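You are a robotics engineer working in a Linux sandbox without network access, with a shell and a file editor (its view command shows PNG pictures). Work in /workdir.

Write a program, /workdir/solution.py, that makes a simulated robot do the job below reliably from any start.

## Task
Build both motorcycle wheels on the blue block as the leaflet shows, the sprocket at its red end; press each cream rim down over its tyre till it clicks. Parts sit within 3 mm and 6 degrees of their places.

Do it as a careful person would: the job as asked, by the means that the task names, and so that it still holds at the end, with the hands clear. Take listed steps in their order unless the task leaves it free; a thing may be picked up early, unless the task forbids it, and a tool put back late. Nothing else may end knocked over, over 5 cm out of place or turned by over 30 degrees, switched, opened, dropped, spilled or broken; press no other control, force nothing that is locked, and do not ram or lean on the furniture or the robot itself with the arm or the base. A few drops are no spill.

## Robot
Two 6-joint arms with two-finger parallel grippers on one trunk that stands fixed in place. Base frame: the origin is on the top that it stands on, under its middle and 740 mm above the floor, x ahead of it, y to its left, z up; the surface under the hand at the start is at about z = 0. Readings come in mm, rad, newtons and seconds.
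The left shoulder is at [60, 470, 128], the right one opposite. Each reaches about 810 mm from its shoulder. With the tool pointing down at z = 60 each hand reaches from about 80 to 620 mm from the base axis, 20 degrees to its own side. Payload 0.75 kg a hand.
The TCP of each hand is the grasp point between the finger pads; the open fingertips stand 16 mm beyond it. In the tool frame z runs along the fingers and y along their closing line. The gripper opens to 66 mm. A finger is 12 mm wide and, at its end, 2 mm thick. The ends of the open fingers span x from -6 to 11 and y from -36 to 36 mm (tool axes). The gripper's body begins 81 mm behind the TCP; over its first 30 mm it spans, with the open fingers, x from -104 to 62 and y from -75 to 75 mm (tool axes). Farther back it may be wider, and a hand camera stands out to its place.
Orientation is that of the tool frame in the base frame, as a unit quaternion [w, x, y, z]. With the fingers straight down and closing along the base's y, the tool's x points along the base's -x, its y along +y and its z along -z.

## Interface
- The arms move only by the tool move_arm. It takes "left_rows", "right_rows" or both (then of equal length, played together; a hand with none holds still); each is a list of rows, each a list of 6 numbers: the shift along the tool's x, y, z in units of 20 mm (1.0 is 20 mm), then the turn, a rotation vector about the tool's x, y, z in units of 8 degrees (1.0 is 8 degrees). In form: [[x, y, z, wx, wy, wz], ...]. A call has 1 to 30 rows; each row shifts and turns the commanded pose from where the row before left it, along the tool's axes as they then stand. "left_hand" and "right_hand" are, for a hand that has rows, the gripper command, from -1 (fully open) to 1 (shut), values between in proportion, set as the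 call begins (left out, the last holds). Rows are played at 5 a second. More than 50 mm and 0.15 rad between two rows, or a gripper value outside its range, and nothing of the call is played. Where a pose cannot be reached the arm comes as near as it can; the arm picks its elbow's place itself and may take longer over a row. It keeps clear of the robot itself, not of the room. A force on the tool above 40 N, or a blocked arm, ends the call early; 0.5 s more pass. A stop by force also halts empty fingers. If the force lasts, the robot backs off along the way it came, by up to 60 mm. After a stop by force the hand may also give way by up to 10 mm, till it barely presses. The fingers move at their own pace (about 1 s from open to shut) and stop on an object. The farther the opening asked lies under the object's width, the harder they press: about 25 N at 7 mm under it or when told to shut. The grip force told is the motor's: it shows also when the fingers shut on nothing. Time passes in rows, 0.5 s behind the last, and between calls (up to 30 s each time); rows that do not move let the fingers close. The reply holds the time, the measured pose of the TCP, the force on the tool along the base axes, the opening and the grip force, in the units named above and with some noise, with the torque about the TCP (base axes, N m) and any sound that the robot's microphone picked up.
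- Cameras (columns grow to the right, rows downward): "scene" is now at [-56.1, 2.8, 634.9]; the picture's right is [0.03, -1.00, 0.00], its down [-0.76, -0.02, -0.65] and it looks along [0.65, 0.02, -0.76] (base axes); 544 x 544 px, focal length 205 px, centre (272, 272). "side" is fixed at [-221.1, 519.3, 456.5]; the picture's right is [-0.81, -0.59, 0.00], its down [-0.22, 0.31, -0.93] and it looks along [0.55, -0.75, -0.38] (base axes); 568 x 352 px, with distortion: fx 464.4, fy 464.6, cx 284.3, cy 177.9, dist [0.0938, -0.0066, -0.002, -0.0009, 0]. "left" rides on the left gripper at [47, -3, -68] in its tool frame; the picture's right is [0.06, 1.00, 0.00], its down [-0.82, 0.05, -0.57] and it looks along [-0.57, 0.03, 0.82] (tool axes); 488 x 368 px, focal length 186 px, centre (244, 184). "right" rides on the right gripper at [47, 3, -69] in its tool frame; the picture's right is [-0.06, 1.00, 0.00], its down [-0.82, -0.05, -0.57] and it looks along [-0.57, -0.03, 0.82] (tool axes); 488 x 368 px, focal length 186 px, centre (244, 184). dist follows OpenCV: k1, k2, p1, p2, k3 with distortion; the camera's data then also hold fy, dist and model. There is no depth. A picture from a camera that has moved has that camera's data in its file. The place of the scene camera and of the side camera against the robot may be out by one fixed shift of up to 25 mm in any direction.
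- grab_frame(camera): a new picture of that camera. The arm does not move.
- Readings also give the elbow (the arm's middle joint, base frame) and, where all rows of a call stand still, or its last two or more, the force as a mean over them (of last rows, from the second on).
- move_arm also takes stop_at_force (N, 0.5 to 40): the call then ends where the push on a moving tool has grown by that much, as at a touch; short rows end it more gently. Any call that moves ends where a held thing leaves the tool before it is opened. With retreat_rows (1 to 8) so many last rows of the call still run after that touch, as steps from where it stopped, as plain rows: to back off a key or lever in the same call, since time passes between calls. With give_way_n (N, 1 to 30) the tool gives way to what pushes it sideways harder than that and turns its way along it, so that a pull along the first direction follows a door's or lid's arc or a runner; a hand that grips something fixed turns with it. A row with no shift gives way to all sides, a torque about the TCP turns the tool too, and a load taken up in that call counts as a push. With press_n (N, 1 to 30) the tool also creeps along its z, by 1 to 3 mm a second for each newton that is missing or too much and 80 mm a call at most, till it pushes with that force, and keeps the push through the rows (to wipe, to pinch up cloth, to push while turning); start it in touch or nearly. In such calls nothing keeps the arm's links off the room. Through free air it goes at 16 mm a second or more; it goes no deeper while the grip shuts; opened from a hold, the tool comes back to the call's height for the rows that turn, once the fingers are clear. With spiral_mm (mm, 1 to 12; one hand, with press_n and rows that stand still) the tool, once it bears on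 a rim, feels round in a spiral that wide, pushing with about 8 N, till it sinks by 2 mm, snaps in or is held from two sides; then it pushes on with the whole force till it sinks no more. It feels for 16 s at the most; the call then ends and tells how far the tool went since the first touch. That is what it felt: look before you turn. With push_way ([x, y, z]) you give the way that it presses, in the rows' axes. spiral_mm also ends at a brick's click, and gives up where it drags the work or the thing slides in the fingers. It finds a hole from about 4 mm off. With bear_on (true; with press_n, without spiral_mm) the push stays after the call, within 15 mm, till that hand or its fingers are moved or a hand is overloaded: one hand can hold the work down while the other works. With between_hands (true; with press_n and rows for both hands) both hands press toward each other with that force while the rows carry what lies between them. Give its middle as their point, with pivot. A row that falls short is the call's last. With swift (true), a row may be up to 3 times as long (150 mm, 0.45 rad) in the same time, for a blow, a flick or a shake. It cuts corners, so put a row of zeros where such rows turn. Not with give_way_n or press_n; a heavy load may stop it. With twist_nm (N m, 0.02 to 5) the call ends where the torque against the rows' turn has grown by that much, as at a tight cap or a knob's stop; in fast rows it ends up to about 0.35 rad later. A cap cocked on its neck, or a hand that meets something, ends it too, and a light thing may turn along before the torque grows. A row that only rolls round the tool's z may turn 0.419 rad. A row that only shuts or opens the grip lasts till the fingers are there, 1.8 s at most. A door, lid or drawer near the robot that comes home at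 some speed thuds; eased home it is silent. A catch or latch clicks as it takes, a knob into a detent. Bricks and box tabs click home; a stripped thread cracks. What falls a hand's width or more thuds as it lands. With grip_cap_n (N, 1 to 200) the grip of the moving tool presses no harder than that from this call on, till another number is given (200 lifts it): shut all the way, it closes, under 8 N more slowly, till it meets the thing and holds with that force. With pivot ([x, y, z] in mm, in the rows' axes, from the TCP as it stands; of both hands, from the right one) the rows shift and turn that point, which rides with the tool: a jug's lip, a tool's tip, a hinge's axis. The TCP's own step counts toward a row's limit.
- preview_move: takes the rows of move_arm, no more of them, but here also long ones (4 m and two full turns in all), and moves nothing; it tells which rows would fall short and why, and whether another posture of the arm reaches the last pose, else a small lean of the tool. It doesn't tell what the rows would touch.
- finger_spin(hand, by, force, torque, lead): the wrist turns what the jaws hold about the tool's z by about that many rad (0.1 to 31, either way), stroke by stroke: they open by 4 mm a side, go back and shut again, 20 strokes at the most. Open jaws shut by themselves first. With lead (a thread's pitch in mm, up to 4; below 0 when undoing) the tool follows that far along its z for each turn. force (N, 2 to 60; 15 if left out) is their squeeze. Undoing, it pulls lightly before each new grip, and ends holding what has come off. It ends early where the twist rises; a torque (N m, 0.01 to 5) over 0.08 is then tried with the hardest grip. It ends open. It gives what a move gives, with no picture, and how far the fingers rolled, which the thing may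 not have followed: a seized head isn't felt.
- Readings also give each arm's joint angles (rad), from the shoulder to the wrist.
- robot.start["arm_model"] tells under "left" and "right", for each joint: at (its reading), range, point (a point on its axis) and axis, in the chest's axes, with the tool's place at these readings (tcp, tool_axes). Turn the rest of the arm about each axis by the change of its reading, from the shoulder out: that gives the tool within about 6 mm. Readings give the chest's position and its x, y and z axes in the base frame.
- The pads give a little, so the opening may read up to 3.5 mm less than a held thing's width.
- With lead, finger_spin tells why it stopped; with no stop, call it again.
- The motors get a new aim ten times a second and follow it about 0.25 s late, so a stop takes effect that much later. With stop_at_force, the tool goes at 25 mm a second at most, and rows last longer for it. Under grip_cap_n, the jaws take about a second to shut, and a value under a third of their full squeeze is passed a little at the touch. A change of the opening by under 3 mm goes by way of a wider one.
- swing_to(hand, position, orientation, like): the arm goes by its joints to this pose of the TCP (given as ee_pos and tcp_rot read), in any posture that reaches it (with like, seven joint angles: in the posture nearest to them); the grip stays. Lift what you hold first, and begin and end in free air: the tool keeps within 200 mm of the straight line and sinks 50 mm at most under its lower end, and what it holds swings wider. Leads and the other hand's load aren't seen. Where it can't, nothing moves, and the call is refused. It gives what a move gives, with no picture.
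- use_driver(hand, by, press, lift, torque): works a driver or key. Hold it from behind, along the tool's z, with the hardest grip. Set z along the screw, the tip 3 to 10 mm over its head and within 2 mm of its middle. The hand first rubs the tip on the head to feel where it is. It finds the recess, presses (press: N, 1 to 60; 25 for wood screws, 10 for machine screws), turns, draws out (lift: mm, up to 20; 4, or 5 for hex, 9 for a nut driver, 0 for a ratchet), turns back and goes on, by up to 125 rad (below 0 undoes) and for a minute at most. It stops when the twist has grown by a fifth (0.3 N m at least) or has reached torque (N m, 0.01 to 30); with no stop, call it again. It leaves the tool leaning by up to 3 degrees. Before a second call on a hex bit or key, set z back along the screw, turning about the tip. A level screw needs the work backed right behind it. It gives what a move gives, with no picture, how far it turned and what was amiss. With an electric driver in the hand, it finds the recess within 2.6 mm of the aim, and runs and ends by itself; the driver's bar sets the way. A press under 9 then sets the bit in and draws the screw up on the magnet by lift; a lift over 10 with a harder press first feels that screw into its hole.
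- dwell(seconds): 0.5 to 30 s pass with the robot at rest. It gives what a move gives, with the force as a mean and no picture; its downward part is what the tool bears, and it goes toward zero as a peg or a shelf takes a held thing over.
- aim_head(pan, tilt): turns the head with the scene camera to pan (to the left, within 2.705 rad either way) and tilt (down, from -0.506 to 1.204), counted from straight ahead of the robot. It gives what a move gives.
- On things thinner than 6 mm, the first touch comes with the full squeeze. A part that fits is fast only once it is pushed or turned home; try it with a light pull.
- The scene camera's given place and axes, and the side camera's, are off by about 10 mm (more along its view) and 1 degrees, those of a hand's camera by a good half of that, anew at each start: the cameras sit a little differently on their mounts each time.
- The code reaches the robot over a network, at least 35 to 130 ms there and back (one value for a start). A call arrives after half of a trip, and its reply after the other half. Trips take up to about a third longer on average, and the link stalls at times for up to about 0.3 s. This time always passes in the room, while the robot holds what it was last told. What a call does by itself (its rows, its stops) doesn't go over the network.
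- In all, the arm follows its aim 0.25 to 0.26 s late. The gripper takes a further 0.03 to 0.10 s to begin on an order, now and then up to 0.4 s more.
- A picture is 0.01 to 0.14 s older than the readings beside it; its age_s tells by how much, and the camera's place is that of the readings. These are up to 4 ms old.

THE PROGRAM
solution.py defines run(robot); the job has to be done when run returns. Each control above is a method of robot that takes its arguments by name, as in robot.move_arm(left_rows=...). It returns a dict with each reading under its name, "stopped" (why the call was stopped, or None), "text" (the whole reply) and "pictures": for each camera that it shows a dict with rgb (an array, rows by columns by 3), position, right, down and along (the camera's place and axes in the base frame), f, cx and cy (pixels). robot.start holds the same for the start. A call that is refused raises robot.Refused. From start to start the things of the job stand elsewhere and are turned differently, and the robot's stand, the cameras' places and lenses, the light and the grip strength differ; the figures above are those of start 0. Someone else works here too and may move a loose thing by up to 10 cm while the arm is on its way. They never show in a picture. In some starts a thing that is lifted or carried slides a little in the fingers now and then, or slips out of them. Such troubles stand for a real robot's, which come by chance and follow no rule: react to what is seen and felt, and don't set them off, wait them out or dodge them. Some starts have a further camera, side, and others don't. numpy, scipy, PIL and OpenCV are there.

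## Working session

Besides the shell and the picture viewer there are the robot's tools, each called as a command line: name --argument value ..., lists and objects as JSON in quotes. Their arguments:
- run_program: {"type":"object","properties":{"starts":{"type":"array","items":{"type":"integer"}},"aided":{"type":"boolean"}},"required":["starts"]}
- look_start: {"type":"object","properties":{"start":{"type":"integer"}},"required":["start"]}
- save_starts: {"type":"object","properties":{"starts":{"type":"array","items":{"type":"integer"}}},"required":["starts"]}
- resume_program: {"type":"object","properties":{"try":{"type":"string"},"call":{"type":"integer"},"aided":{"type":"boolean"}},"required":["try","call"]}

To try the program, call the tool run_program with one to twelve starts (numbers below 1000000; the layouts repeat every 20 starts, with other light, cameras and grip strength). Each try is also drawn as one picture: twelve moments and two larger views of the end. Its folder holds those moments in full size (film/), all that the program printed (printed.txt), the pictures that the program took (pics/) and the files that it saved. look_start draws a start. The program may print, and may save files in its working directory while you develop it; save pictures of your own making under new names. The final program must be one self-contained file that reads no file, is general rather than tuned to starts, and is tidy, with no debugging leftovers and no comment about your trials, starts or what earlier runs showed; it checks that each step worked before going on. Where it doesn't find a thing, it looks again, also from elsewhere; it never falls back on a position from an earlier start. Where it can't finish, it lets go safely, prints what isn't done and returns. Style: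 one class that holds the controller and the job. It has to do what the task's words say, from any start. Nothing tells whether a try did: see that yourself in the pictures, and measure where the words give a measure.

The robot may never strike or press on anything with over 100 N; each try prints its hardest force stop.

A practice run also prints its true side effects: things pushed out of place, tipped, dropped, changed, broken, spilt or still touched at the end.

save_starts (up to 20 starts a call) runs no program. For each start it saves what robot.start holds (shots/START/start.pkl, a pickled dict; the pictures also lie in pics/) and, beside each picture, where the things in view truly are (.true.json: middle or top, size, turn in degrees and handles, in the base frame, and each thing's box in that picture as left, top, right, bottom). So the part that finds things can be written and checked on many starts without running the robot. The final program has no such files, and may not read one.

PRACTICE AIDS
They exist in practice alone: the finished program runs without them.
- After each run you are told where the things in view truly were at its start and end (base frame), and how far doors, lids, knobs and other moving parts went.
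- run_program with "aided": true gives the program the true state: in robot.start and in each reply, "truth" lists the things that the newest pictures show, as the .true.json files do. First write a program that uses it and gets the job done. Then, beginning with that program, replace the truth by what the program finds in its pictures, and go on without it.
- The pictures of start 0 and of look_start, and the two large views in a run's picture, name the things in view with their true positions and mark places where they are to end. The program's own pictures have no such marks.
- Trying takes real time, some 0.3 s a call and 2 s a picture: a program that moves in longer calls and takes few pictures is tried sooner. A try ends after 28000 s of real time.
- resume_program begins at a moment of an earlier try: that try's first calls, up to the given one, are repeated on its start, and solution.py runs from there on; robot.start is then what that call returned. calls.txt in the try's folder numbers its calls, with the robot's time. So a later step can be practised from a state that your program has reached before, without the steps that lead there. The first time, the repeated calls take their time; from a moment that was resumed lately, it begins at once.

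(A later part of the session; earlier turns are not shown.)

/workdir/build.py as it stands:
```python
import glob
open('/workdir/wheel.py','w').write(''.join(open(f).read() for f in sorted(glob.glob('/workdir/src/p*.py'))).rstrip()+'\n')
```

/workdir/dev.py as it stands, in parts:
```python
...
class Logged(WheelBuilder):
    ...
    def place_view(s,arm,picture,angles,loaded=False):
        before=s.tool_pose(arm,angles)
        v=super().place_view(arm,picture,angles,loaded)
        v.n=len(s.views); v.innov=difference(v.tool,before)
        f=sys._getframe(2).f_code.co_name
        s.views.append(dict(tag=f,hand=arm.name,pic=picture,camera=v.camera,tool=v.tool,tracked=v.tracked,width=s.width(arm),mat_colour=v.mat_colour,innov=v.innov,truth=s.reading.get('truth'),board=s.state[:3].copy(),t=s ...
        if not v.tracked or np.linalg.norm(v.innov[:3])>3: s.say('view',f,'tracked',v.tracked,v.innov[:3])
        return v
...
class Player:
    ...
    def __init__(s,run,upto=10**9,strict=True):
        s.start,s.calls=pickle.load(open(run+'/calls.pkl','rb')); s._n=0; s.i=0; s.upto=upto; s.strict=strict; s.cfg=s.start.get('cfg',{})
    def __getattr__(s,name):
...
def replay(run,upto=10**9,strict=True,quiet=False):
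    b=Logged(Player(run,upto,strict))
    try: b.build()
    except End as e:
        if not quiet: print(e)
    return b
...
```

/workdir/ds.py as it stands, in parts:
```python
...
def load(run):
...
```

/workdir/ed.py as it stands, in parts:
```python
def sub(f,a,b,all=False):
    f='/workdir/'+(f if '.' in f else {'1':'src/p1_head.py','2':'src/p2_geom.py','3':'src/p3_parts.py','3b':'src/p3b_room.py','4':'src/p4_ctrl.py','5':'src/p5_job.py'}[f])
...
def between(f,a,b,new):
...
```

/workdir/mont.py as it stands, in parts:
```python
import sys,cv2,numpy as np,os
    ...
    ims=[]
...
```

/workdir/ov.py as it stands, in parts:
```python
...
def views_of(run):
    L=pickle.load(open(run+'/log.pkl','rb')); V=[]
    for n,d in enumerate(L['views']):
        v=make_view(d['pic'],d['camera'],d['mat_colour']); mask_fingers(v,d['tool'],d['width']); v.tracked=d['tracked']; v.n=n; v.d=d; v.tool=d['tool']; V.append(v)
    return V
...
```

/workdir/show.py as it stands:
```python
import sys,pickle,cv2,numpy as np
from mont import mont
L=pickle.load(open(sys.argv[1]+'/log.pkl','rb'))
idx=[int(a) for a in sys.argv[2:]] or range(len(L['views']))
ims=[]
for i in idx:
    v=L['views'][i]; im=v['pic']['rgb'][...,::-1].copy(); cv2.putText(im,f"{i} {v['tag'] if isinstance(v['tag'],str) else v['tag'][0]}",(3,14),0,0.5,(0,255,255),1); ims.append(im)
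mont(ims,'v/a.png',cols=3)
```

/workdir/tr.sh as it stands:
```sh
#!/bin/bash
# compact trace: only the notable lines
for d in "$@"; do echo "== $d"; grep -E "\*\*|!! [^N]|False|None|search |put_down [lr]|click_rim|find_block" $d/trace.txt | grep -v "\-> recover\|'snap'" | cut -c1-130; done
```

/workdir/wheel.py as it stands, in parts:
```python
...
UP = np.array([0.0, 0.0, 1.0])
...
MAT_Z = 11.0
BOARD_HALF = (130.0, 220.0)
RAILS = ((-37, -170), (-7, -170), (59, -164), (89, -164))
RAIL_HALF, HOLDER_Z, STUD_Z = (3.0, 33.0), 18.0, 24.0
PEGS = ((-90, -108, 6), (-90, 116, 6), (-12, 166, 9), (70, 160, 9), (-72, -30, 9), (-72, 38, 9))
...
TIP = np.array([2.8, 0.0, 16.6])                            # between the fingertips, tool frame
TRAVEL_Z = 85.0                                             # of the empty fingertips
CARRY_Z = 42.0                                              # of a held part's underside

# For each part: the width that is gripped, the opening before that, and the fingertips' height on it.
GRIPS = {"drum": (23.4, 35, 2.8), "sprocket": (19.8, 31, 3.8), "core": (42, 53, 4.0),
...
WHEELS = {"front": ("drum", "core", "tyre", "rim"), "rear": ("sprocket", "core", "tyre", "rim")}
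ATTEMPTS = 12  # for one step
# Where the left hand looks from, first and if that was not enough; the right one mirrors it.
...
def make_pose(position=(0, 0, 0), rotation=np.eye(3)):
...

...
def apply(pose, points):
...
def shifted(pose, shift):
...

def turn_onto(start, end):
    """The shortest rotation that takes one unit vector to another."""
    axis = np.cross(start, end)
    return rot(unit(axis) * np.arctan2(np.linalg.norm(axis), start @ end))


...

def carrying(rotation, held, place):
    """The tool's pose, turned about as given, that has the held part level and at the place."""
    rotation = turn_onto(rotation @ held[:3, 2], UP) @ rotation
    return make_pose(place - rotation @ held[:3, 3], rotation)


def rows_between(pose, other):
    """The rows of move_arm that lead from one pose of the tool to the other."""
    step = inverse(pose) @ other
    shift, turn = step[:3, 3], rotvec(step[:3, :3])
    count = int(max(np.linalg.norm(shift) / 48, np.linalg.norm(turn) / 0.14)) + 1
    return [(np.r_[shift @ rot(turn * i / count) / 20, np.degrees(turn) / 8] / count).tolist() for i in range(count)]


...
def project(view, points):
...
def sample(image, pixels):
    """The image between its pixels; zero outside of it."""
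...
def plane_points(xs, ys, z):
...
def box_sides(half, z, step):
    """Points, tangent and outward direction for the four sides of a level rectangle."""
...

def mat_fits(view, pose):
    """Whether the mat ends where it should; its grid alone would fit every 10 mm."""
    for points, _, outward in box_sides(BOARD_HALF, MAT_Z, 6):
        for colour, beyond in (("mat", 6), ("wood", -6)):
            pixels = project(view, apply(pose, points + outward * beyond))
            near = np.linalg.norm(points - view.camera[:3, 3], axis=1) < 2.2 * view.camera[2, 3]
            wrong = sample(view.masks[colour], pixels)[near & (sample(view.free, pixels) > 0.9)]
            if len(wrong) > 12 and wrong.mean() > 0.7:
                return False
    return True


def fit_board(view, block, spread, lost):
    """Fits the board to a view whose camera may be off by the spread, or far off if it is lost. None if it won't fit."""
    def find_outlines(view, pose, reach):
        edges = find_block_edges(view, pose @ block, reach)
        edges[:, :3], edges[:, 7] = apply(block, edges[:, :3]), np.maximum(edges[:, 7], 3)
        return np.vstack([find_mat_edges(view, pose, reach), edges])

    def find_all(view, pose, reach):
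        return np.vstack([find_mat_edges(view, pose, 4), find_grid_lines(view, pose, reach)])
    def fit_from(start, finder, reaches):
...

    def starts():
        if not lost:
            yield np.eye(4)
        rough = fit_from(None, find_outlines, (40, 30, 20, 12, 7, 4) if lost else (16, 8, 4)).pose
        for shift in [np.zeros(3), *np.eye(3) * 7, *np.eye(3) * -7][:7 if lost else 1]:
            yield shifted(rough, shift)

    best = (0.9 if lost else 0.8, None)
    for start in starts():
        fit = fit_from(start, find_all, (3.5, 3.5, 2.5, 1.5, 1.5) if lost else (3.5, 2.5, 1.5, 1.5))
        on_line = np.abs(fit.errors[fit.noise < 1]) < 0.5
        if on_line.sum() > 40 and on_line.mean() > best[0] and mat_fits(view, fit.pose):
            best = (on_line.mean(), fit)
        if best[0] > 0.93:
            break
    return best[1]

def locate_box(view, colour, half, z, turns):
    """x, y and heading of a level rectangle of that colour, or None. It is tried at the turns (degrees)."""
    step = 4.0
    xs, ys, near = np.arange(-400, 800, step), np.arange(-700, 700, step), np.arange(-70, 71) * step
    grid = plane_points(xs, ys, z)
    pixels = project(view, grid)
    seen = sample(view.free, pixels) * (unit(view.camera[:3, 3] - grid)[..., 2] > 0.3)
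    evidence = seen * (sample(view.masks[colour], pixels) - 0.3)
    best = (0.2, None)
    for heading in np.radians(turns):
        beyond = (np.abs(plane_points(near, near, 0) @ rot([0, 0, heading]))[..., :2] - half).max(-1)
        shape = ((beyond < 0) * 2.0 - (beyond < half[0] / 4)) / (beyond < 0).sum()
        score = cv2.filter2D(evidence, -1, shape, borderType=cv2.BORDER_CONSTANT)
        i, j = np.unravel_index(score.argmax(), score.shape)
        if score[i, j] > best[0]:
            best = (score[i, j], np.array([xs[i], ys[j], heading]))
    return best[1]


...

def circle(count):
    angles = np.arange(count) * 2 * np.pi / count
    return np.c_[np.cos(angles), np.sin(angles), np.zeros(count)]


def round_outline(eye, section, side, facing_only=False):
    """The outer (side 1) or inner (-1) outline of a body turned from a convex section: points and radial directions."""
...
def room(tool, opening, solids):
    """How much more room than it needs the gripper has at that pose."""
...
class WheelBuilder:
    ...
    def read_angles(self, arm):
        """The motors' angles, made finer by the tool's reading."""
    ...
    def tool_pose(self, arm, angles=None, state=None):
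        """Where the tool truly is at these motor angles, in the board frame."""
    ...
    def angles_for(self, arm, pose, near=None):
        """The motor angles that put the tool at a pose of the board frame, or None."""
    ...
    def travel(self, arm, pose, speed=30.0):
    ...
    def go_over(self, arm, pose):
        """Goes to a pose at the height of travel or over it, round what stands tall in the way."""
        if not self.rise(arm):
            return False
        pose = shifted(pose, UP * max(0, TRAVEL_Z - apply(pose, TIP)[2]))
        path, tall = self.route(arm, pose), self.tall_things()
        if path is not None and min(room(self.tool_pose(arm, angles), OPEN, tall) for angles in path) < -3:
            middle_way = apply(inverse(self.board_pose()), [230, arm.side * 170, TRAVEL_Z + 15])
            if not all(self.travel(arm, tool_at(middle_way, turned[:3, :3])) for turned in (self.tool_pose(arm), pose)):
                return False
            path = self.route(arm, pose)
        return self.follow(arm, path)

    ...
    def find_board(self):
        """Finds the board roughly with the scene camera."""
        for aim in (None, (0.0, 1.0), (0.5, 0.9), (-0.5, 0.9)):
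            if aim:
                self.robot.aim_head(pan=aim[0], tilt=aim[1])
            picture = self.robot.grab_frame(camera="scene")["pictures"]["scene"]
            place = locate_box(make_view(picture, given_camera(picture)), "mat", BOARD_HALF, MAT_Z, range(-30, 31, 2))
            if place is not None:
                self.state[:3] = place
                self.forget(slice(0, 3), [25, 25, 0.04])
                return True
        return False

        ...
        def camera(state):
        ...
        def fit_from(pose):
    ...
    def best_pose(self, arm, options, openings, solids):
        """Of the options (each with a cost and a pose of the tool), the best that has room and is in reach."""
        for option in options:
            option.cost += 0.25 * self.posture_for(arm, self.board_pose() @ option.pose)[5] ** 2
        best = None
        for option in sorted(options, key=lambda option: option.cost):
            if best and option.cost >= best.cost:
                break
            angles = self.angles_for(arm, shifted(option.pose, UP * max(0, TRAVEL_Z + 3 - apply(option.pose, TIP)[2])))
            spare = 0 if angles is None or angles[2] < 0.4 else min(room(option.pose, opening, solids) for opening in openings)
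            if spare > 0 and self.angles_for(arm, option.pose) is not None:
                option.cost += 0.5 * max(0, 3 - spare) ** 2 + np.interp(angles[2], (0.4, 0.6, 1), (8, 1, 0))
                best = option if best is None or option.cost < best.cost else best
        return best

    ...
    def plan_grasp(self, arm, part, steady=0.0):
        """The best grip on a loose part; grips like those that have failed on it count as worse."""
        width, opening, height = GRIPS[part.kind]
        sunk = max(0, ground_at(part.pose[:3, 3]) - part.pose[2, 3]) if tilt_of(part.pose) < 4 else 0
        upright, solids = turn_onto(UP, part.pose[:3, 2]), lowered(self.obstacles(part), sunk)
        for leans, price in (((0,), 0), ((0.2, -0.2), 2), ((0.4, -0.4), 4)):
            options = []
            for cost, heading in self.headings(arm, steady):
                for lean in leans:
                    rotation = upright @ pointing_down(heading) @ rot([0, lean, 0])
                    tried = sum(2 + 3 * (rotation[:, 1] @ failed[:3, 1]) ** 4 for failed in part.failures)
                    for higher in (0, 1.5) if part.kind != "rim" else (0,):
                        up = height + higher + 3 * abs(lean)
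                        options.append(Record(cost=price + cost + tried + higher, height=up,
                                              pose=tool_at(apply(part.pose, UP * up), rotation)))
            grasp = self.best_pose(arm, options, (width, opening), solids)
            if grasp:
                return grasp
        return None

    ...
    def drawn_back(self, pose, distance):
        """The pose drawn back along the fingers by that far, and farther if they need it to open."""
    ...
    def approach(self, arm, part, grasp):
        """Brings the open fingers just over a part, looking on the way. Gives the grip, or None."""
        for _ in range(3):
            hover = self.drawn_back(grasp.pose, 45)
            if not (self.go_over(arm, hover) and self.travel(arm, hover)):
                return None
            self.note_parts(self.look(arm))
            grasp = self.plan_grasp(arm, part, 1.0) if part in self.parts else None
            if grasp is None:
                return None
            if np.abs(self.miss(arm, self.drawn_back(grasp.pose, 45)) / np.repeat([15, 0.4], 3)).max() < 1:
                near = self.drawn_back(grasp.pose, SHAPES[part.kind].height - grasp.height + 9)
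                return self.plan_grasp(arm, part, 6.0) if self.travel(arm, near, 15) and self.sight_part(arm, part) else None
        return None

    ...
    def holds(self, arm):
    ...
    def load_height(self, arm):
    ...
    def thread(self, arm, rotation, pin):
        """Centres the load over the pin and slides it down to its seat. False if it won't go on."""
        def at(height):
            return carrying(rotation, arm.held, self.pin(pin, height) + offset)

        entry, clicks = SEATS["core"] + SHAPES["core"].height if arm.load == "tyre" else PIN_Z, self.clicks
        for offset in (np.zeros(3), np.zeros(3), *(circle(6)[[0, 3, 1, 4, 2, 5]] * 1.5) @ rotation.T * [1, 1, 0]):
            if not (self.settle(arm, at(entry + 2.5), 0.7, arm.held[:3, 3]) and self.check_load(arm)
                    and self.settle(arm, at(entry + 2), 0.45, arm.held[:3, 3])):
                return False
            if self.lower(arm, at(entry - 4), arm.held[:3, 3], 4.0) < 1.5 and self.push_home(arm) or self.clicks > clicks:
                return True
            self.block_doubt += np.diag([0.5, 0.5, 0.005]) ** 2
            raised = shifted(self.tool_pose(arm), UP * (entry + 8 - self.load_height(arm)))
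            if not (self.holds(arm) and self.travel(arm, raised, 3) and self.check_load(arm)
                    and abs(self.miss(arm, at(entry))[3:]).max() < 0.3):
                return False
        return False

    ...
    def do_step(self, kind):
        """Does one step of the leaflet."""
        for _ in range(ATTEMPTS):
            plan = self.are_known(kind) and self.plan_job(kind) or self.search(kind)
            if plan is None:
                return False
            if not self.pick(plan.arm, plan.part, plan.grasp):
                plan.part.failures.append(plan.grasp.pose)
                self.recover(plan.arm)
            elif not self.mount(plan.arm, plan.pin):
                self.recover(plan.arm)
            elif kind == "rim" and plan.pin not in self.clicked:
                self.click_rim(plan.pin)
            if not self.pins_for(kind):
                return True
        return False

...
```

```bash
cd /workdir && cat > e3.py <<'EOF'
from ed import *
between('2','def mat_fits(view, pose):','def fit_board(','''def wrong_marks(view, pose):
    """How many marks have the wrong colour: on both sides of the mat's edge, on the pegs and on the rails."""
    sides = list(box_sides(BOARD_HALF, MAT_Z, 6))
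    inside = [points - 5 * outward for points, _, outward in sides]
    outside = [points + 4 * outward for points, _, outward in sides]
    outside += [[x, y, HOLDER_Z] + circle(8) * radius / 2 for x, y, radius in PEGS]
    outside += [np.linspace([x, y - 29, HOLDER_Z - 2], [x, y + 29, HOLDER_Z - 2], 8) for x, y in RAILS]
    return sum(sample(view.masks[colour] * view.free, project(view, apply(pose, np.vstack(points)))).sum()
               for colour, points in (("wood", inside), ("mat", outside)))


''')
between('2','''    best = (0.9 if lost else 0.8, None)''','def locate_box','''    def fit_grid(start):
        """The grid alone fits every 10 mm; the marks and the expected place tell which square it is."""
        eye, ticks = view.camera[:3, 3], np.array([0.0, -10.0, 10.0])
        fit = fit_from(start, find_all, (3.5, 3.5, 2.5, 1.5, 1.5) if lost else (3.5, 2.5, 1.5, 1.5))
        squares = [fit.pose @ make_pose(shift) for shift in plane_points(ticks, ticks, 0).reshape(-1, 3)]
        square = min(squares, key=lambda pose: wrong_marks(view, pose) + np.linalg.norm(apply(pose, eye) - eye))
        return fit if square is squares[0] else fit_from(square, find_all, (2.5, 1.5, 1.5))

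    best = (0.9 if lost else 0.8, None)
    for fit in map(fit_grid, starts()):
        on_line = np.abs(fit.errors[fit.noise < 1]) < 0.5
        if on_line.sum() > 40 and on_line.mean() > best[0] and wrong_marks(view, fit.pose) < 45:
            best = (on_line.mean(), fit)
        if best[0] > 0.93:
            break
    return best[1]


''')
sub('3','''def circle(count):
    angles = np.arange(count) * 2 * np.pi / count
    return np.c_[np.cos(angles), np.sin(angles), np.zeros(count)]


''','')
sub('2','''def turn_onto(''','''def circle(count):
    angles = np.arange(count) * 2 * np.pi / count
    return np.c_[np.cos(angles), np.sin(angles), np.zeros(count)]


def turn_onto(''')
# reach of the drawn-back pose
between('5','''            angles = self.angles_for(arm, shifted(option.pose, UP * max(0, TRAVEL_Z + 3''','''                option.cost += 0.5 *''','''            angles = self.angles_for(arm, raised(option.pose @ make_pose(-UP * 45), TRAVEL_Z + 3))
            spare = 0 if angles is None or angles[2] < 0.4 else min(room(option.pose, opening, solids) for opening in openings)
            if spare > 0 and all(self.angles_for(arm, pose) is not None for pose in (option.pose, raised(option.pose, TRAVEL_Z))):
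''')
sub('2','''def carrying(''','''def raised(tool, height):
    """The tool's pose lifted so that the fingertips are at least that high."""
    return shifted(tool, UP * max(0, height - apply(tool, TIP)[2]))


def carrying(''')
sub('4','''        pose = shifted(pose, UP * max(0, TRAVEL_Z - apply(pose, TIP)[2]))
''','''        pose = raised(pose, TRAVEL_Z)
''')
sub('5','''                    tried = sum(2 + 3 * (rotation[:, 1] @ failed[:3, 1]) ** 4 for failed in part.failures)''',
'''                    tried = sum(1 + 2 * (by is arm) + 3 * (rotation[:, 1] @ pose[:3, 1]) ** 4 for by, pose in part.failures)''')
sub('5','''plan.part.failures.append(plan.grasp.pose)''','''plan.part.failures.append((plan.arm, plan.grasp.pose))''')
sub('5','''            raised = shifted(self.tool_pose(arm), UP * (entry + 8 - self.load_height(arm)))
            if not (self.holds(arm) and self.travel(arm, raised, 3)''','''            lifted = shifted(self.tool_pose(arm), UP * (entry + 8 - self.load_height(arm)))
            if not (self.holds(arm) and self.travel(arm, lifted, 3)''')
sub('1','ATTEMPTS = 12 ','ATTEMPTS = 20 ')
EOF
python3 e3.py && python3 build.py && sed -n '/def best_pose/,/return best/p' wheel.py
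```

```text
    def best_pose(self, arm, options, openings, solids):
        """Of the options (each with a cost and a pose of the tool), the best that has room and is in reach."""
        for option in options:
            option.cost += 0.25 * self.posture_for(arm, self.board_pose() @ option.pose)[5] ** 2
        best = None
        for option in sorted(options, key=lambda option: option.cost):
            if best and option.cost >= best.cost:
                break
            angles = self.angles_for(arm, raised(option.pose @ make_pose(-UP * 45), TRAVEL_Z + 3))
            spare = 0 if angles is None or angles[2] < 0.4 else min(room(option.pose, opening, solids) for opening in openings)
            if spare > 0 and all(self.angles_for(arm, pose) is not None for pose in (option.pose, raised(option.pose, TRAVEL_Z))):
                option.cost += 0.5 * max(0, 3 - spare) ** 2 + np.interp(angles[2], (0.4, 0.6, 1), (8, 1, 0))
                best = option if best is None or option.cost < best.cost else best
        return best
```

```bash
cd /workdir && cat > e4.py <<'EOF'
from ed import *
sub('5','''    def best_pose(self, arm, options, openings, solids):
        """Of the options (each with a cost and a pose of the tool), the best that has room and is in reach."""''',
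'''    def best_pose(self, arm, options, openings, solids, run_up=0):
        """Of the options (each a cost and a pose of the tool), the best that has room and is in reach, as is its run-up."""''')
sub('5','''raised(option.pose @ make_pose(-UP * 45), TRAVEL_Z + 3))''','''raised(option.pose @ make_pose(-UP * run_up), TRAVEL_Z + 3))''')
sub('5','''            grasp = self.best_pose(arm, options, (width, opening), solids)''','''            grasp = self.best_pose(arm, options, (width, opening), solids, RUN_UP)''')
sub('5','''            hover = self.drawn_back(grasp.pose, 45)''','''            hover = self.drawn_back(grasp.pose, RUN_UP)''')
sub('5','''self.drawn_back(grasp.pose, 45)) /''','''self.drawn_back(grasp.pose, RUN_UP)) /''')
sub('1','''CARRY_Z = 42.0                                              # of a held part's underside
''','''CARRY_Z = 42.0                                              # of a held part's underside
RUN_UP = 45.0                                               # along the fingers, before a grip
''')
EOF
python3 e4.py && python3 build.py && cat > t26.py <<'EOF'
from ov import *
import dev,sys
# replay without strictness: only looks at how the views are placed
for run in sys.argv[1:]:
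    L=pickle.load(open(run+'/log.pkl','rb')); st,calls=pickle.load(open(run+'/calls.pkl','rb'))
    b=dev.replay(run,upto=22,strict=False,quiet=True); n=len(b.views); worst=[]
    for d in L['views'][n:]:
        i=d['call']-1; assert calls[i][0]=='grab_frame'
        b.reading=[r for nm,k,r in calls[:i] if nm=='move_arm'][-1]; arm=b.arms[d['hand']]; b.read_angles(arm)
        v=b.place_view(arm,d['pic'],arm.angles,d['tag']=='pick')
        dd=np.linalg.norm(v.camera[:3,3]-d['camera'][:3,3])
        if dd>1 or v.tracked!=d['tracked']: worst.append((v.n,d['tag'],v.tracked,d['tracked'],dd.round(1),v.innov[:3].round(1)))
    print(run,len(L['views']),*worst,sep='\n   ')
EOF
time python3 t26.py runs/022_start19 runs/021_start10 runs/021_start17 runs/021_start9 runs/022_start18 runs/021_start11
```

```text
Traceback (most recent call last):
  File "/workdir/t26.py", line 10, in <module>
    v=b.place_view(arm,d['pic'],arm.angles,d['tag']=='pick')
  File "/workdir/dev.py", line 16, in place_view
    f=sys._getframe(2).f_code.co_name
      ~~~~~~~~~~~~~^^^
ValueError: call stack is not deep enough

real	0m12.113s
user	0m11.581s
sys	0m0.216s
```

```bash
cd /workdir && sed -i 's/v=b.place_view(arm,d\[.pic.\],arm.angles,d\[.tag.\]==.pick.)/v=(lambda:b.place_view(arm,d["pic"],arm.angles,d["tag"]=="pick"))()/' t26.py && time python3 t26.py runs/022_start19 runs/021_start10 runs/021_start17 runs/021_start9 runs/022_start18 runs/021_start11
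```

```text
runs/022_start19
   64
   (46, 'check_load', True, True, np.float64(9.2), array([-0.6, -2.9,  1.3]))
   (47, 'let_go', True, True, np.float64(9.9), array([ 0.1, -0. ,  0.2]))
   (48, 'approach', True, True, np.float64(10.0), array([-0.1, -0.6,  0.4]))
   (49, 'sight_part', True, True, np.float64(10.0), array([-0.1,  0. , -0.3]))
   (50, 'sight_part', True, True, np.float64(10.0), array([0. , 0.1, 0. ]))
   (51, 'pick', True, True, np.float64(10.0), array([-0.2, -0.2, -0.2]))
   (52, 'let_go', True, True, np.float64(1.0), array([ 0.5, -0. ,  0.6]))
runs/021_start10
   83
   (46, 'check_load', True, True, np.float64(9.8), array([0.5, 3.5, 2. ]))
   (47, 'let_go', True, True, np.float64(10.3), array([ 0.4, -0. ,  0.1]))
runs/021_start17
   80
runs/021_start9
   68
runs/022_start18
   89
runs/021_start11
   81
real	1m33.407s
user	1m30.901s
sys	0m0.645s
```

```bash
cd /workdir && cp -r src src_v4 && echo '{"drop":[0.3,0.5],"most":1,"seed":1}' > cfg.json
```

```text
(no output)
```

run_program --starts '[2,3,4,5,6,7,8,12]'

```text
start 2: the program ran to its end; ended at 878 s after 582 calls; force stops 0; side effects: none; picture: runs/023_start2/film.png
truly, at the start (base frame, mm): brake drum middle [153.0, -12.0, 23.0], turned -90.0 degrees; chain sprocket middle [153.0, -80.0, 23.0], turned -90.0 degrees; grey wheel core middle [242.0, 85.0, 16.0], turned 147.0 degrees; treaded tyre middle [321.0, -231.0, 21.0], turned -108.0 degrees; grey wheel core middle [344.0, 184.0, 12.0], turned -8.0 degrees; treaded tyre middle [197.0, -258.0, 22.0], turned 13.0 degrees; cream wheel rim middle [221.0, 196.0, 6.0], turned -129.0 degrees; cream wheel rim middle [39.0, -175.0, 6.0], turned 23.0 degrees; wheel leaflet middle [508.0, -23.0, 133.0], turned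 -89.0 degrees; wheel block middle [255.0, -50.0, 34.0], turned -90.0 degrees; wheel project board middle [225.0, -50.0, 12.0], turned -90.0 degrees
truly, at the end (base frame, mm): brake drum middle [255.0, -6.0, 34.0], turned -66.0 degrees; chain sprocket middle [255.0, -94.0, 34.0], turned -91.0 degrees; grey wheel core middle [255.0, -6.0, 43.0], turned 160.0 degrees; treaded tyre middle [255.0, -6.0, 46.0], turned -99.0 degrees; grey wheel core middle [255.0, -94.0, 43.0], turned 44.0 degrees; treaded tyre middle [255.0, -94.0, 46.0], turned 13.0 degrees; cream wheel rim middle [255.0, -6.0, 55.0], turned -161.0 degrees; cream wheel rim middle [255.0, -94.0, 55.0], turned 24.0 degrees; red tape gun middle [269.0, -606.0, 29.0], turned 10.0 degrees; wheel block middle [255.0, -50.0, 34.0], turned -90.0 degrees; wheel project board middle [225.0, -50.0, 12.0], turned -90.0 degrees; address label middle [260.0, -790.0, 75.0], turned -90.0 degrees; label feeder middle [286.0, -790.0, 38.0], turned -90.0 degrees
Both wheels are built and have clicked.

start 3: the program ran to its end; ended at 752 s after 570 calls; force stops 0; side effects: none; picture: runs/023_start3/film.png
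truly, at the start (base frame, mm): brake drum middle [203.0, 38.0, 23.0], turned -90.0 degrees; chain sprocket middle [203.0, -30.0, 23.0], turned -90.0 degrees; grey wheel core middle [389.0, -122.0, 16.0], turned 65.0 degrees; treaded tyre middle [359.0, -248.0, 11.0], turned 86.0 degrees; grey wheel core middle [241.0, 259.0, 5.0], turned -84.0 degrees; treaded tyre middle [109.0, -109.0, 6.0], turned -128.0 degrees; cream wheel rim middle [153.0, 113.0, 17.0], turned -64.0 degrees; cream wheel rim middle [222.0, -94.0, 17.0], turned -77.0 degrees; wheel block middle [305.0, 0.0, 34.0], turned -90.0 degrees; wheel project board middle [275.0, 0.0, 12.0], turned -90.0 degrees; wheel leaflet middle [555.0, 45.0, 133.0], turned -88.0 degrees
truly, at the end (base frame, mm): brake drum middle [305.0, 43.0, 34.0], turned -94.0 degrees; chain sprocket middle [305.0, -44.0, 34.0], turned -83.0 degrees; grey wheel core middle [305.0, -44.0, 43.0], turned 62.0 degrees; treaded tyre middle [305.0, -44.0, 46.0], turned 34.0 degrees; grey wheel core middle [305.0, 44.0, 43.0], turned -90.0 degrees; treaded tyre middle [305.0, 45.0, 46.0], turned -128.0 degrees; cream wheel rim middle [305.0, 44.0, 55.0], turned -61.0 degrees; cream wheel rim middle [305.0, -44.0, 55.0], turned -76.0 degrees; red tape gun middle [319.0, -556.0, 29.0], turned 10.0 degrees; address label middle [310.0, -740.0, 75.0], turned -90.0 degrees; label feeder middle [336.0, -740.0, 38.0], turned -90.0 degrees; brown carton left top flap middle [165.0, -745.0, 9.0], turned to 0.0 degrees (shut 90.0, open 0.0); brown carton left wall middle [75.0, -745.0, 9.0], turned to 2.0 degrees (shut 90.0, open 0.0); brown carton front top flap middle [169.0, -780.0, 2.0], turned to 0.0 degrees (shut 90.0, open 0.0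)
truly, parts that move: brown carton left top flap turns from 90 (shut) to 0 (open) degrees: 0 at the start, 0 to 0 on the way, 0 at the end; brown carton left wall turns from 90 (shut) to 0 (open) degrees: 2 at the start, 2 to 2 on the way, 2 at the end; brown carton front top flap turns from 90 (shut) to 0 (open) degrees: 0 at the start, 0 to 0 on the way, 0 at the end
Both wheels are built and have clicked.

start 4: the program ran to its end; ended at 845 s after 607 calls; force stops 0; side effects: none; picture: runs/023_start4/film.png
truly, at the start (base frame, mm): brake drum middle [203.0, -12.0, 23.0], turned -90.0 degrees; chain sprocket middle [203.0, -80.0, 23.0], turned -90.0 degrees; grey wheel core middle [345.0, 110.0, 23.0], turned -90.0 degrees; treaded tyre middle [280.0, -188.0, 21.0], turned 101.0 degrees; grey wheel core middle [240.0, 81.0, 16.0], turned -4.0 degrees; treaded tyre middle [300.0, -307.0, 6.0], turned 95.0 degrees; cream wheel rim middle [308.0, 194.0, 6.0], turned 129.0 degrees; cream wheel rim middle [134.0, -169.0, 13.0], turned -19.0 degrees; wheel block middle [305.0, -50.0, 34.0], turned -90.0 degrees; wheel leaflet middle [534.0, -123.0, 133.0], turned -89.0 degrees; wheel project board middle [275.0, -50.0, 12.0], turned -90.0 degrees
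truly, at the end (base frame, mm): brake drum middle [306.0, -5.0, 34.0], turned -85.0 degrees; chain sprocket middle [305.0, -93.0, 34.0], turned -94.0 degrees; grey wheel core middle [305.0, -94.0, 43.0], turned -95.0 degrees; treaded tyre middle [305.0, -94.0, 46.0], turned 103.0 degrees; grey wheel core middle [305.0, -6.0, 43.0], turned -3.0 degrees; treaded tyre middle [305.0, -6.0, 46.0], turned 95.0 degrees; cream wheel rim middle [305.0, -94.0, 55.0], turned 129.0 degrees; cream wheel rim middle [305.0, -6.0, 55.0], turned -16.0 degrees; red tape gun middle [319.0, -606.0, 29.0], turned 10.0 degrees; wheel block middle [305.0, -50.0, 34.0], turned -90.0 degrees; wheel leaflet middle [534.0, -123.0, 133.0], turned -89.0 degrees; wheel project board middle [275.0, -50.0, 12.0], turned -90.0 degrees; address label middle [310.0, -790.0, 75.0], turned -90.0 degrees; label feeder middle [336.0, -790.0, 38.0], turned -90.0 degrees
Both wheels are built and have clicked.

start 5: the program ran to its end; ended at 683 s after 527 calls; force stops 0; side effects: none; picture: runs/023_start5/film.png
truly, at the start (base frame, mm): brake drum middle [153.0, -12.0, 23.0], turned -90.0 degrees; chain sprocket middle [153.0, -80.0, 23.0], turned -90.0 degrees; grey wheel core middle [286.0, 186.0, 12.0], turned 166.0 degrees; treaded tyre middle [40.0, -189.0, 6.0], turned -165.0 degrees; grey wheel core middle [259.0, 101.0, 16.0], turned 132.0 degrees; treaded tyre middle [195.0, -314.0, 6.0], turned -116.0 degrees; cream wheel rim middle [132.0, 138.0, 17.0], turned -78.0 degrees; cream wheel rim middle [297.0, -261.0, 20.0], turned -27.0 degrees; wheel block middle [255.0, -50.0, 34.0], turned -90.0 degrees; wheel leaflet middle [484.0, -20.0, 133.0], turned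 -90.0 degrees; wheel project board middle [225.0, -50.0, 12.0], turned -90.0 degrees
truly, at the end (base frame, mm): brake drum middle [255.0, -6.0, 34.0], turned -90.0 degrees; chain sprocket middle [255.0, -94.0, 34.0], turned -92.0 degrees; grey wheel core middle [255.0, -94.0, 43.0], turned -178.0 degrees; treaded tyre middle [255.0, -94.0, 46.0], turned -165.0 degrees; grey wheel core middle [255.0, -6.0, 43.0], turned 143.0 degrees; treaded tyre middle [255.0, -6.0, 46.0], turned -115.0 degrees; cream wheel rim middle [255.0, -6.0, 55.0], turned -79.0 degrees; cream wheel rim middle [255.0, -94.0, 55.0], turned -29.0 degrees; red tape gun middle [269.0, -606.0, 29.0], turned 10.0 degrees; wheel block middle [255.0, -50.0, 34.0], turned -90.0 degrees; wheel project board middle [225.0, -50.0, 12.0], turned -90.0 degrees; address label middle [260.0, -790.0, 75.0], turned -90.0 degrees; label feeder middle [286.0, -790.0, 38.0], turned -90.0 degrees
Both wheels are built and have clicked.

start 6: the program ran to its end; ended at 809 s after 563 calls; force stops 0; side effects: none; picture: runs/023_start6/film.png
truly, at the start (base frame, mm): brake drum middle [203.0, 88.0, 23.0], turned -90.0 degrees; chain sprocket middle [203.0, 20.0, 23.0], turned -90.0 degrees; grey wheel core middle [322.0, 302.0, 5.0], turned -170.0 degrees; treaded tyre middle [308.0, -206.0, 6.0], turned -162.0 degrees; grey wheel core middle [187.0, 237.0, 16.0], turned -46.0 degrees; treaded tyre middle [198.0, -109.0, 17.0], turned -101.0 degrees; cream wheel rim middle [269.0, 253.0, 17.0], turned 106.0 degrees; cream wheel rim middle [167.0, 146.0, 19.0], turned 163.0 degrees; red tape gun middle [319.0, -506.0, 29.0], turned 10.0 degrees; address label middle [310.0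, -690.0, 75.0], turned -90.0 degrees; label feeder middle [336.0, -690.0, 38.0], turned -90.0 degrees; brown carton left top flap middle [165.0, -695.0, 9.0], turned to 0.0 degrees (shut 90.0, open 0.0); brown carton front top flap middle [169.0, -730.0, 2.0], turned to 0.0 degrees (shut 90.0, open 0.0); wheel block middle [305.0, 50.0, 34.0], turned -90.0 degrees; wheel project board middle [275.0, 50.0, 12.0], turned -90.0 degrees; wheel leaflet middle [556.0, 122.0, 133.0], turned -87.0 degrees
truly, at the end (base frame, mm): brake drum middle [305.0, 94.0, 34.0], turned -110.0 degrees; chain sprocket middle [306.0, 6.0, 34.0], turned -69.0 degrees; grey wheel core middle [305.0, 6.0, 43.0], turned -172.0 degrees; treaded tyre middle [305.0, 6.0, 46.0], turned -141.0 degrees; grey wheel core middle [305.0, 94.0, 43.0], turned -81.0 degrees; treaded tyre middle [305.0, 94.0, 46.0], turned -100.0 degrees; cream wheel rim middle [305.0, 6.0, 55.0], turned 92.0 degrees; cream wheel rim middle [305.0, 94.0, 55.0], turned 164.0 degrees; red tape gun middle [319.0, -506.0, 29.0], turned 10.0 degrees; address label middle [310.0, -690.0, 75.0], turned -90.0 degrees; label feeder middle [336.0, -690.0, 38.0], turned -90.0 degrees; brown carton left top flap middle [165.0, -695.0, 9.0], turned to 0.0 degrees (shut 90.0, open 0.0); brown carton left wall middle [75.0, -695.0, 9.0], turned to 2.0 degrees (shut 90.0, open 0.0); brown carton front top flap middle [169.0, -730.0, 2.0], turned to 0.0 degrees (shut 90.0, open 0.0); wheel block middle [305.0, 50.0, 34.0], turned -90.0 degrees; wheel project board middle [275.0, 50.0, 12.0], turned -90.0 degrees
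truly, parts that move: brown carton left top flap turns from 90 (shut) to 0 (open) degrees: 0 at the start, 0 to 0 on the way, 0 at the end; brown carton front top flap turns from 90 (shut) to 0 (open) degrees: 0 at the start, 0 to 0 on the way, 0 at the end; brown carton left wall turns from 90 (shut) to 0 (open) degrees: 2 at the start, 2 to 2 on the way, 2 at the end
Both wheels are built and have clicked.

start 7: the program ran to its end; ended at 997 s after 629 calls; force stops 0; side effects: none; picture: runs/023_start7/film.png
truly, at the start (base frame, mm): brake drum middle [153.0, -12.0, 23.0], turned -90.0 degrees; chain sprocket middle [153.0, -80.0, 23.0], turned -90.0 degrees; grey wheel core middle [323.0, 169.0, 16.0], turned -43.0 degrees; treaded tyre middle [310.0, -313.0, 6.0], turned -167.0 degrees; grey wheel core middle [267.0, 88.0, 16.0], turned -50.0 degrees; treaded tyre middle [136.0, -235.0, 17.0], turned 87.0 degrees; cream wheel rim middle [140.0, 163.0, 17.0], turned -151.0 degrees; cream wheel rim middle [40.0, -152.0, 6.0], turned -21.0 degrees; wheel block middle [255.0, -50.0, 34.0], turned -90.0 degrees; wheel project board middle [225.0, -50.0, 12.0], turned -90.0 degrees; wheel leaflet middle [486.0, -119.0, 133.0], turned -93.0 degrees
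truly, at the end (base frame, mm): brake drum middle [255.0, -6.0, 34.0], turned -116.0 degrees; chain sprocket middle [255.0, -94.0, 34.0], turned -88.0 degrees; grey wheel core middle [255.0, -94.0, 43.0], turned -60.0 degrees; treaded tyre middle [255.0, -94.0, 46.0], turned 103.0 degrees; grey wheel core middle [255.0, -5.0, 43.0], turned -49.0 degrees; treaded tyre middle [255.0, -5.0, 46.0], turned 109.0 degrees; cream wheel rim middle [255.0, -5.0, 55.0], turned -151.0 degrees; cream wheel rim middle [255.0, -94.0, 55.0], turned -17.0 degrees; red tape gun middle [269.0, -606.0, 29.0], turned 10.0 degrees; wheel leaflet middle [486.0, -119.0, 133.0], turned -93.0 degrees; wheel block middle [255.0, -50.0, 34.0], turned -90.0 degrees; address label middle [260.0, -790.0, 75.0], turned -90.0 degrees; wheel project board middle [225.0, -50.0, 12.0], turned -90.0 degrees; label feeder middle [286.0, -790.0, 38.0], turned -90.0 degrees
Both wheels are built and have clicked.

start 8: the program ran to its end; ended at 1402 s after 952 calls; force stops 0; side effects: none; picture: runs/023_start8/film.png
truly, at the start (base frame, mm): brake drum middle [253.0, -12.0, 23.0], turned -90.0 degrees; chain sprocket middle [253.0, -80.0, 23.0], turned -90.0 degrees; grey wheel core middle [436.0, 34.0, 16.0], turned 90.0 degrees; treaded tyre middle [241.0, -176.0, 21.0], turned 64.0 degrees; grey wheel core middle [275.0, 161.0, 16.0], turned 160.0 degrees; treaded tyre middle [351.0, -297.0, 11.0], turned 165.0 degrees; cream wheel rim middle [162.0, -205.0, 6.0], turned 90.0 degrees; cream wheel rim middle [275.0, 86.0, 17.0], turned -5.0 degrees; wheel block middle [355.0, -50.0, 34.0], turned -90.0 degrees; wheel project board middle [325.0, -50.0, 12.0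], turned -90.0 degrees; wheel leaflet middle [589.0, -18.0, 133.0], turned -93.0 degrees
truly, at the end (base frame, mm): brake drum middle [355.0, -5.0, 34.0], turned -91.0 degrees; chain sprocket middle [356.0, -93.0, 34.0], turned -75.0 degrees; grey wheel core middle [355.0, -6.0, 43.0], turned 48.0 degrees; treaded tyre middle [355.0, -94.0, 46.0], turned 64.0 degrees; grey wheel core middle [355.0, -94.0, 43.0], turned 166.0 degrees; treaded tyre middle [355.0, -6.0, 46.0], turned 164.0 degrees; cream wheel rim middle [355.0, -94.0, 55.0], turned 89.0 degrees; cream wheel rim middle [283.0, 8.0, 18.0], turned -145.0 degrees; red tape gun middle [369.0, -606.0, 29.0], turned 10.0 degrees; address label middle [360.0, -790.0, 75.0], turned -90.0 degrees; wheel block middle [355.0, -50.0, 34.0], turned -90.0 degrees; wheel project board middle [325.0, -50.0, 12.0], turned -90.0 degrees; brown carton left top flap middle [215.0, -795.0, 9.0], turned to 0.0 degrees (shut 90.0, open 0.0); label feeder middle [386.0, -790.0, 38.0], turned -90.0 degrees
truly, parts that move: brown carton left top flap turns from 90 (shut) to 0 (open) degrees: 0 at the start, 0 to 0 on the way, 0 at the end
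Not done: the rim is not on the front pin; the front rim has not clicked.

start 12: the program ran to its end; ended at 916 s after 596 calls; force stops 0; side effects: none; picture: runs/023_start12/film.png
truly, at the start (base frame, mm): brake drum middle [253.0, -12.0, 23.0], turned -90.0 degrees; chain sprocket middle [253.0, -80.0, 23.0], turned -90.0 degrees; grey wheel core middle [324.0, 194.0, 5.0], turned -34.0 degrees; treaded tyre middle [413.0, -225.0, 24.0], turned -36.0 degrees; grey wheel core middle [205.0, 144.0, 16.0], turned -102.0 degrees; treaded tyre middle [161.0, -159.0, 6.0], turned -145.0 degrees; cream wheel rim middle [267.0, 73.0, 17.0], turned -108.0 degrees; cream wheel rim middle [228.0, -276.0, 15.0], turned 63.0 degrees; wheel block middle [355.0, -50.0, 34.0], turned -90.0 degrees; wheel project board middle [325.0, -50.0, 12.0], turned -90.0 degrees; wheel leaflet middle [597.0, -78.0, 133.0], turned -95.0 degrees
truly, at the end (base frame, mm): brake drum middle [355.0, -6.0, 34.0], turned -95.0 degrees; chain sprocket middle [356.0, -94.0, 34.0], turned -90.0 degrees; grey wheel core middle [355.0, -6.0, 43.0], turned -36.0 degrees; treaded tyre middle [355.0, -94.0, 46.0], turned -97.0 degrees; grey wheel core middle [355.0, -94.0, 43.0], turned -105.0 degrees; treaded tyre middle [355.0, -6.0, 46.0], turned -146.0 degrees; cream wheel rim middle [355.0, -6.0, 55.0], turned -108.0 degrees; cream wheel rim middle [355.0, -94.0, 55.0], turned 70.0 degrees; red tape gun middle [369.0, -606.0, 29.0], turned 10.0 degrees; wheel block middle [355.0, -50.0, 34.0], turned -90.0 degrees; wheel project board middle [325.0, -50.0, 12.0], turned -90.0 degrees; address label middle [360.0, -790.0, 75.0], turned -90.0 degrees
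Both wheels are built and have clicked.
```

```bash
cd /workdir && grep -c "DROP" runs/023*/trace.txt; ./tr.sh runs/023_start8 | cut -c1-120 | tail -50; grep -h "TEXT\|click_rim" runs/023*/trace.txt | cut -c1-80 | head
```

```text
runs/023_start12/trace.txt:3
runs/023_start2/trace.txt:4
runs/023_start3/trace.txt:5
runs/023_start4/trace.txt:5
runs/023_start5/trace.txt:3
runs/023_start6/trace.txt:5
runs/023_start7/trace.txt:4
runs/023_start8/trace.txt:3
== runs/023_start8
 144.5 c89   v17    ** DROP sprocket [ 10.93 -44.31  69.05]
 148.0 c91   v17    carry False [[-73, -32, 45], [-33, -45, 47], [-32, -44, 73], [11, -44, 73], [24, -43, 81], [24, -43,
 154.9 c96   v18    is_seated False [-0.01  0.87  0.01] 0.93 0.13
 156.7 c98   v19    is_seated False [-0.99 -0.73 -0.01] 2.76 0.13
 156.7 c98   v19  -> mount False
 158.8 c100  v20  search sprocket
 175.7 c104  v22  -> search True
 277.4 c178  v33    ** DROP core [-19.51  44.71  69.65]
 281.0 c180  v33    carry False [[-51, 212, 45], [-41, 45, 39], [-40, 45, 71], [-20, 45, 73], [-10, 44, 79], [-10, 44, 7
 288.4 c185  v34    is_seated False [-0.07  0.37 -0.  ] 2.34 0.25
 290.4 c187  v35    is_seated False [ 0.34 -0.38  0.03] 3.34 0.16
 290.4 c187  v35  -> mount False
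 290.4 c187  v35  search core
 292.5 c189  v36  -> search True
 418.4 c277  v46    settle n=12 False miss [ 1.09 -1.01  3.9 ] z 11.03
 418.4 c277  v46  -> pick False
 718.0 c491  v76  -> pick False
 753.5 c515  v82    ** DROP rim [ 2.49 49.64 69.28]
 757.1 c517  v82    carry False [[-51, 63, 79], [2, 50, 80], [14, 47, 89], [14, 47, 90]]
 763.9 c522  v83    is_seated False [-0.14 -0.04  0.07] 2.53 0.83
 766.1 c524  v84    is_seated False [-0.15  0.05 -0.06] 2.45 0.76
 766.1 c524  v84  -> mount False
 766.1 c524  v84  search rim
 768.1 c526  v85  -> search True
 800.0 c552  v88    settle n=12 False miss [-0.28  1.75 -2.85] z 23.35
 800.0 c552  v88  -> pick False
 839.1 c576  v93  -> pick False
 871.8 c600  v98  -> pick False
 914.6 c627  v103 -> pick False
 947.2 c650  v108 -> pick False
 989.7 c678  v113 -> pick False
1019.5 c699  v118 -> pick False
1060.4 c724  v123 -> pick False
1089.6 c744  v128 -> pick False
1134.7 c774  v133 -> pick False
1172.7 c803  v138 -> pick False
1213.3 c829  v143 -> pick False
1245.0 c853  v148 -> pick False
1282.2 c875  v153 -> pick False
1311.2 c895  v158 -> pick False
1354.5 c922  v163 -> pick False
1386.2 c944  v168 -> pick False
```

```bash
cd /workdir && awk '$1>=766 && $1<=950' runs/023_start8/trace.txt | cut -c1-150; awk '$1>=395 && $1<=420 || $1>=690 && $1<=725' runs/023_start8/trace.txt | cut -c1-150; python3 show.py runs/023_start8 84 85 87 90 91 92
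```

```text
 766.1 c524  v84    is_seated False [-0.15  0.05 -0.06] 2.45 0.76
 766.1 c524  v84  -> mount False
 766.1 c524  v84  recover left
 766.1 c524  v84  -> recover False
 766.1 c524  v84  search rim
 768.1 c526  v85    plan_job ('left', 'rim', 'front', 1.7) ri(-47,58,17)
 768.1 c526  v85  -> search True
 768.1 c526  v85  pick left rim[-47.06  57.96  17.17] tilt 7
 777.1 c531  v87    sight_part True [-47.79  55.36   8.36] tilt 10.4 1
 784.4 c537  v87    settle n=5 True miss [ 0.13 -0.1  -0.56] z 27.02
 786.5 c540  v88    sight_part True [-46.94  56.19  10.79] tilt 7.56 2
 800.0 c552  v88    settle n=12 False miss [-0.28  1.75 -2.85] z 23.35
 800.0 c552  v88  -> pick False
 800.0 c552  v88  recover left
 810.1 c559  v90  -> recover False
 810.1 c559  v90  plan_job ('right', 'rim', 'front', 2.4) ri(-47,59,22)
 810.1 c559  v90  pick right rim[-46.77  59.18  22.04] tilt 1
 826.1 c565  v92    sight_part True [-47.06  59.78  16.4 ] tilt 1.84 5
 828.9 c567  v92    settle n=1 True miss [-0.06  0.18 -0.57] z 35.36
 831.0 c570  v93    sight_part True [-47.03  59.95  15.69] tilt 0.47 5
 836.9 c575  v93    settle n=5 True miss [-0.52 -0.56  0.61] z 24.88
 839.1 c576  v93  -> pick False
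 839.1 c576  v93  recover right
 849.2 c583  v95  -> recover False
 849.2 c583  v95  plan_job ('right', 'rim', 'front', 5.9) ri(-44,56,19)
 849.2 c583  v95  pick right rim[-43.5   55.95  19.5 ] tilt 5
 858.0 c588  v97    sight_part True [-43.64  55.89  15.39] tilt 1.18 3
 861.9 c591  v97    settle n=2 True miss [-0.21 -0.63  0.76] z 33.03
 864.0 c594  v98    sight_part True [-43.7   55.92  15.19] tilt 1.94 4
 869.7 c599  v98    settle n=5 True miss [-0.31 -0.17 -0.17] z 25.15
 871.8 c600  v98  -> pick False
 871.8 c600  v98  recover right
 881.8 c607  v100 -> recover False
 881.8 c607  v100 plan_job ('left', 'rim', 'front', 8.6) ri(-43,61,21)
 881.8 c607  v100 pick left rim[-43.05  60.88  21.02] tilt 3
 898.1 c613  v102   sight_part True [-43.12  60.85  15.86] tilt 0.32 4
 905.2 c619  v102   settle n=5 True miss [-0.21 -0.74  0.33] z 33.94
 907.3 c622  v103   sight_part True [-43.12  60.84  15.79] tilt 0.39 5
 912.5 c626  v103   settle n=4 True miss [-0.31 -0.09  0.38] z 25.21
 914.6 c627  v103 -> pick False
 914.6 c627  v103 recover left
 924.7 c634  v105 -> recover False
 924.7 c634  v105 plan_job ('left', 'rim', 'front', 12.4) ri(-43,60,18)
 924.7 c634  v105 pick left rim[-43.35  60.23  17.85] tilt 6
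 934.3 c639  v107   sight_part True [-43.23  60.93  15.67] tilt 0.51 4
 938.1 c642  v107   settle n=2 True miss [-0.4   0.3   0.23] z 33.84
 940.4 c645  v108   sight_part True [-43.24  60.94  15.73] tilt 0.87 5
 945.1 c649  v108   settle n=4 True miss [ 0.01  0.24 -0.36] z 25.88
 947.2 c650  v108 -> pick False
 947.2 c650  v108 recover left
 402.9 c262  v45    settle n=9 True miss [ 0.24 -0.58  0.87] z 25.73
 405.1 c265  v46    sight_part True [111.58  84.36  10.93] tilt 0.28 5
 418.4 c277  v46    settle n=12 False miss [ 1.09 -1.01  3.9 ] z 11.03
 418.4 c277  v46  -> pick False
 418.4 c277  v46  recover left
 692.0 c475  v74    settle n=4 True miss [ 0.35 -0.02  0.89] z 58.11
 696.3 c479  v74    lower n=4 -3.18 miss [0.16 0.3  3.18] z 49.82
 698.6 c481  v74    !! None {'heard': 'snap'}
 698.6 c481  v74    lower n=2 0.6 miss [-0.2  -0.06 -0.6 ] z 48.8
 698.6 c481  v74    push_home True
 698.6 c481  v74    thread True
 698.6 c481  v74    press right
 699.7 c482  v74    -> press True
 706.6 c487  v75    is_seated True [ 0.06 -0.07 -0.08] 0.24 0.98
 706.6 c487  v75  -> mount True
 706.6 c487  v75  plan_job ('left', 'rim', 'front', 1.2) ri(-50,136,17)
 706.6 c487  v75  pick left rim[-50.04 136.49  17.06] tilt 0
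 718.0 c491  v76  -> pick False
 718.0 c491  v76  recover left
```

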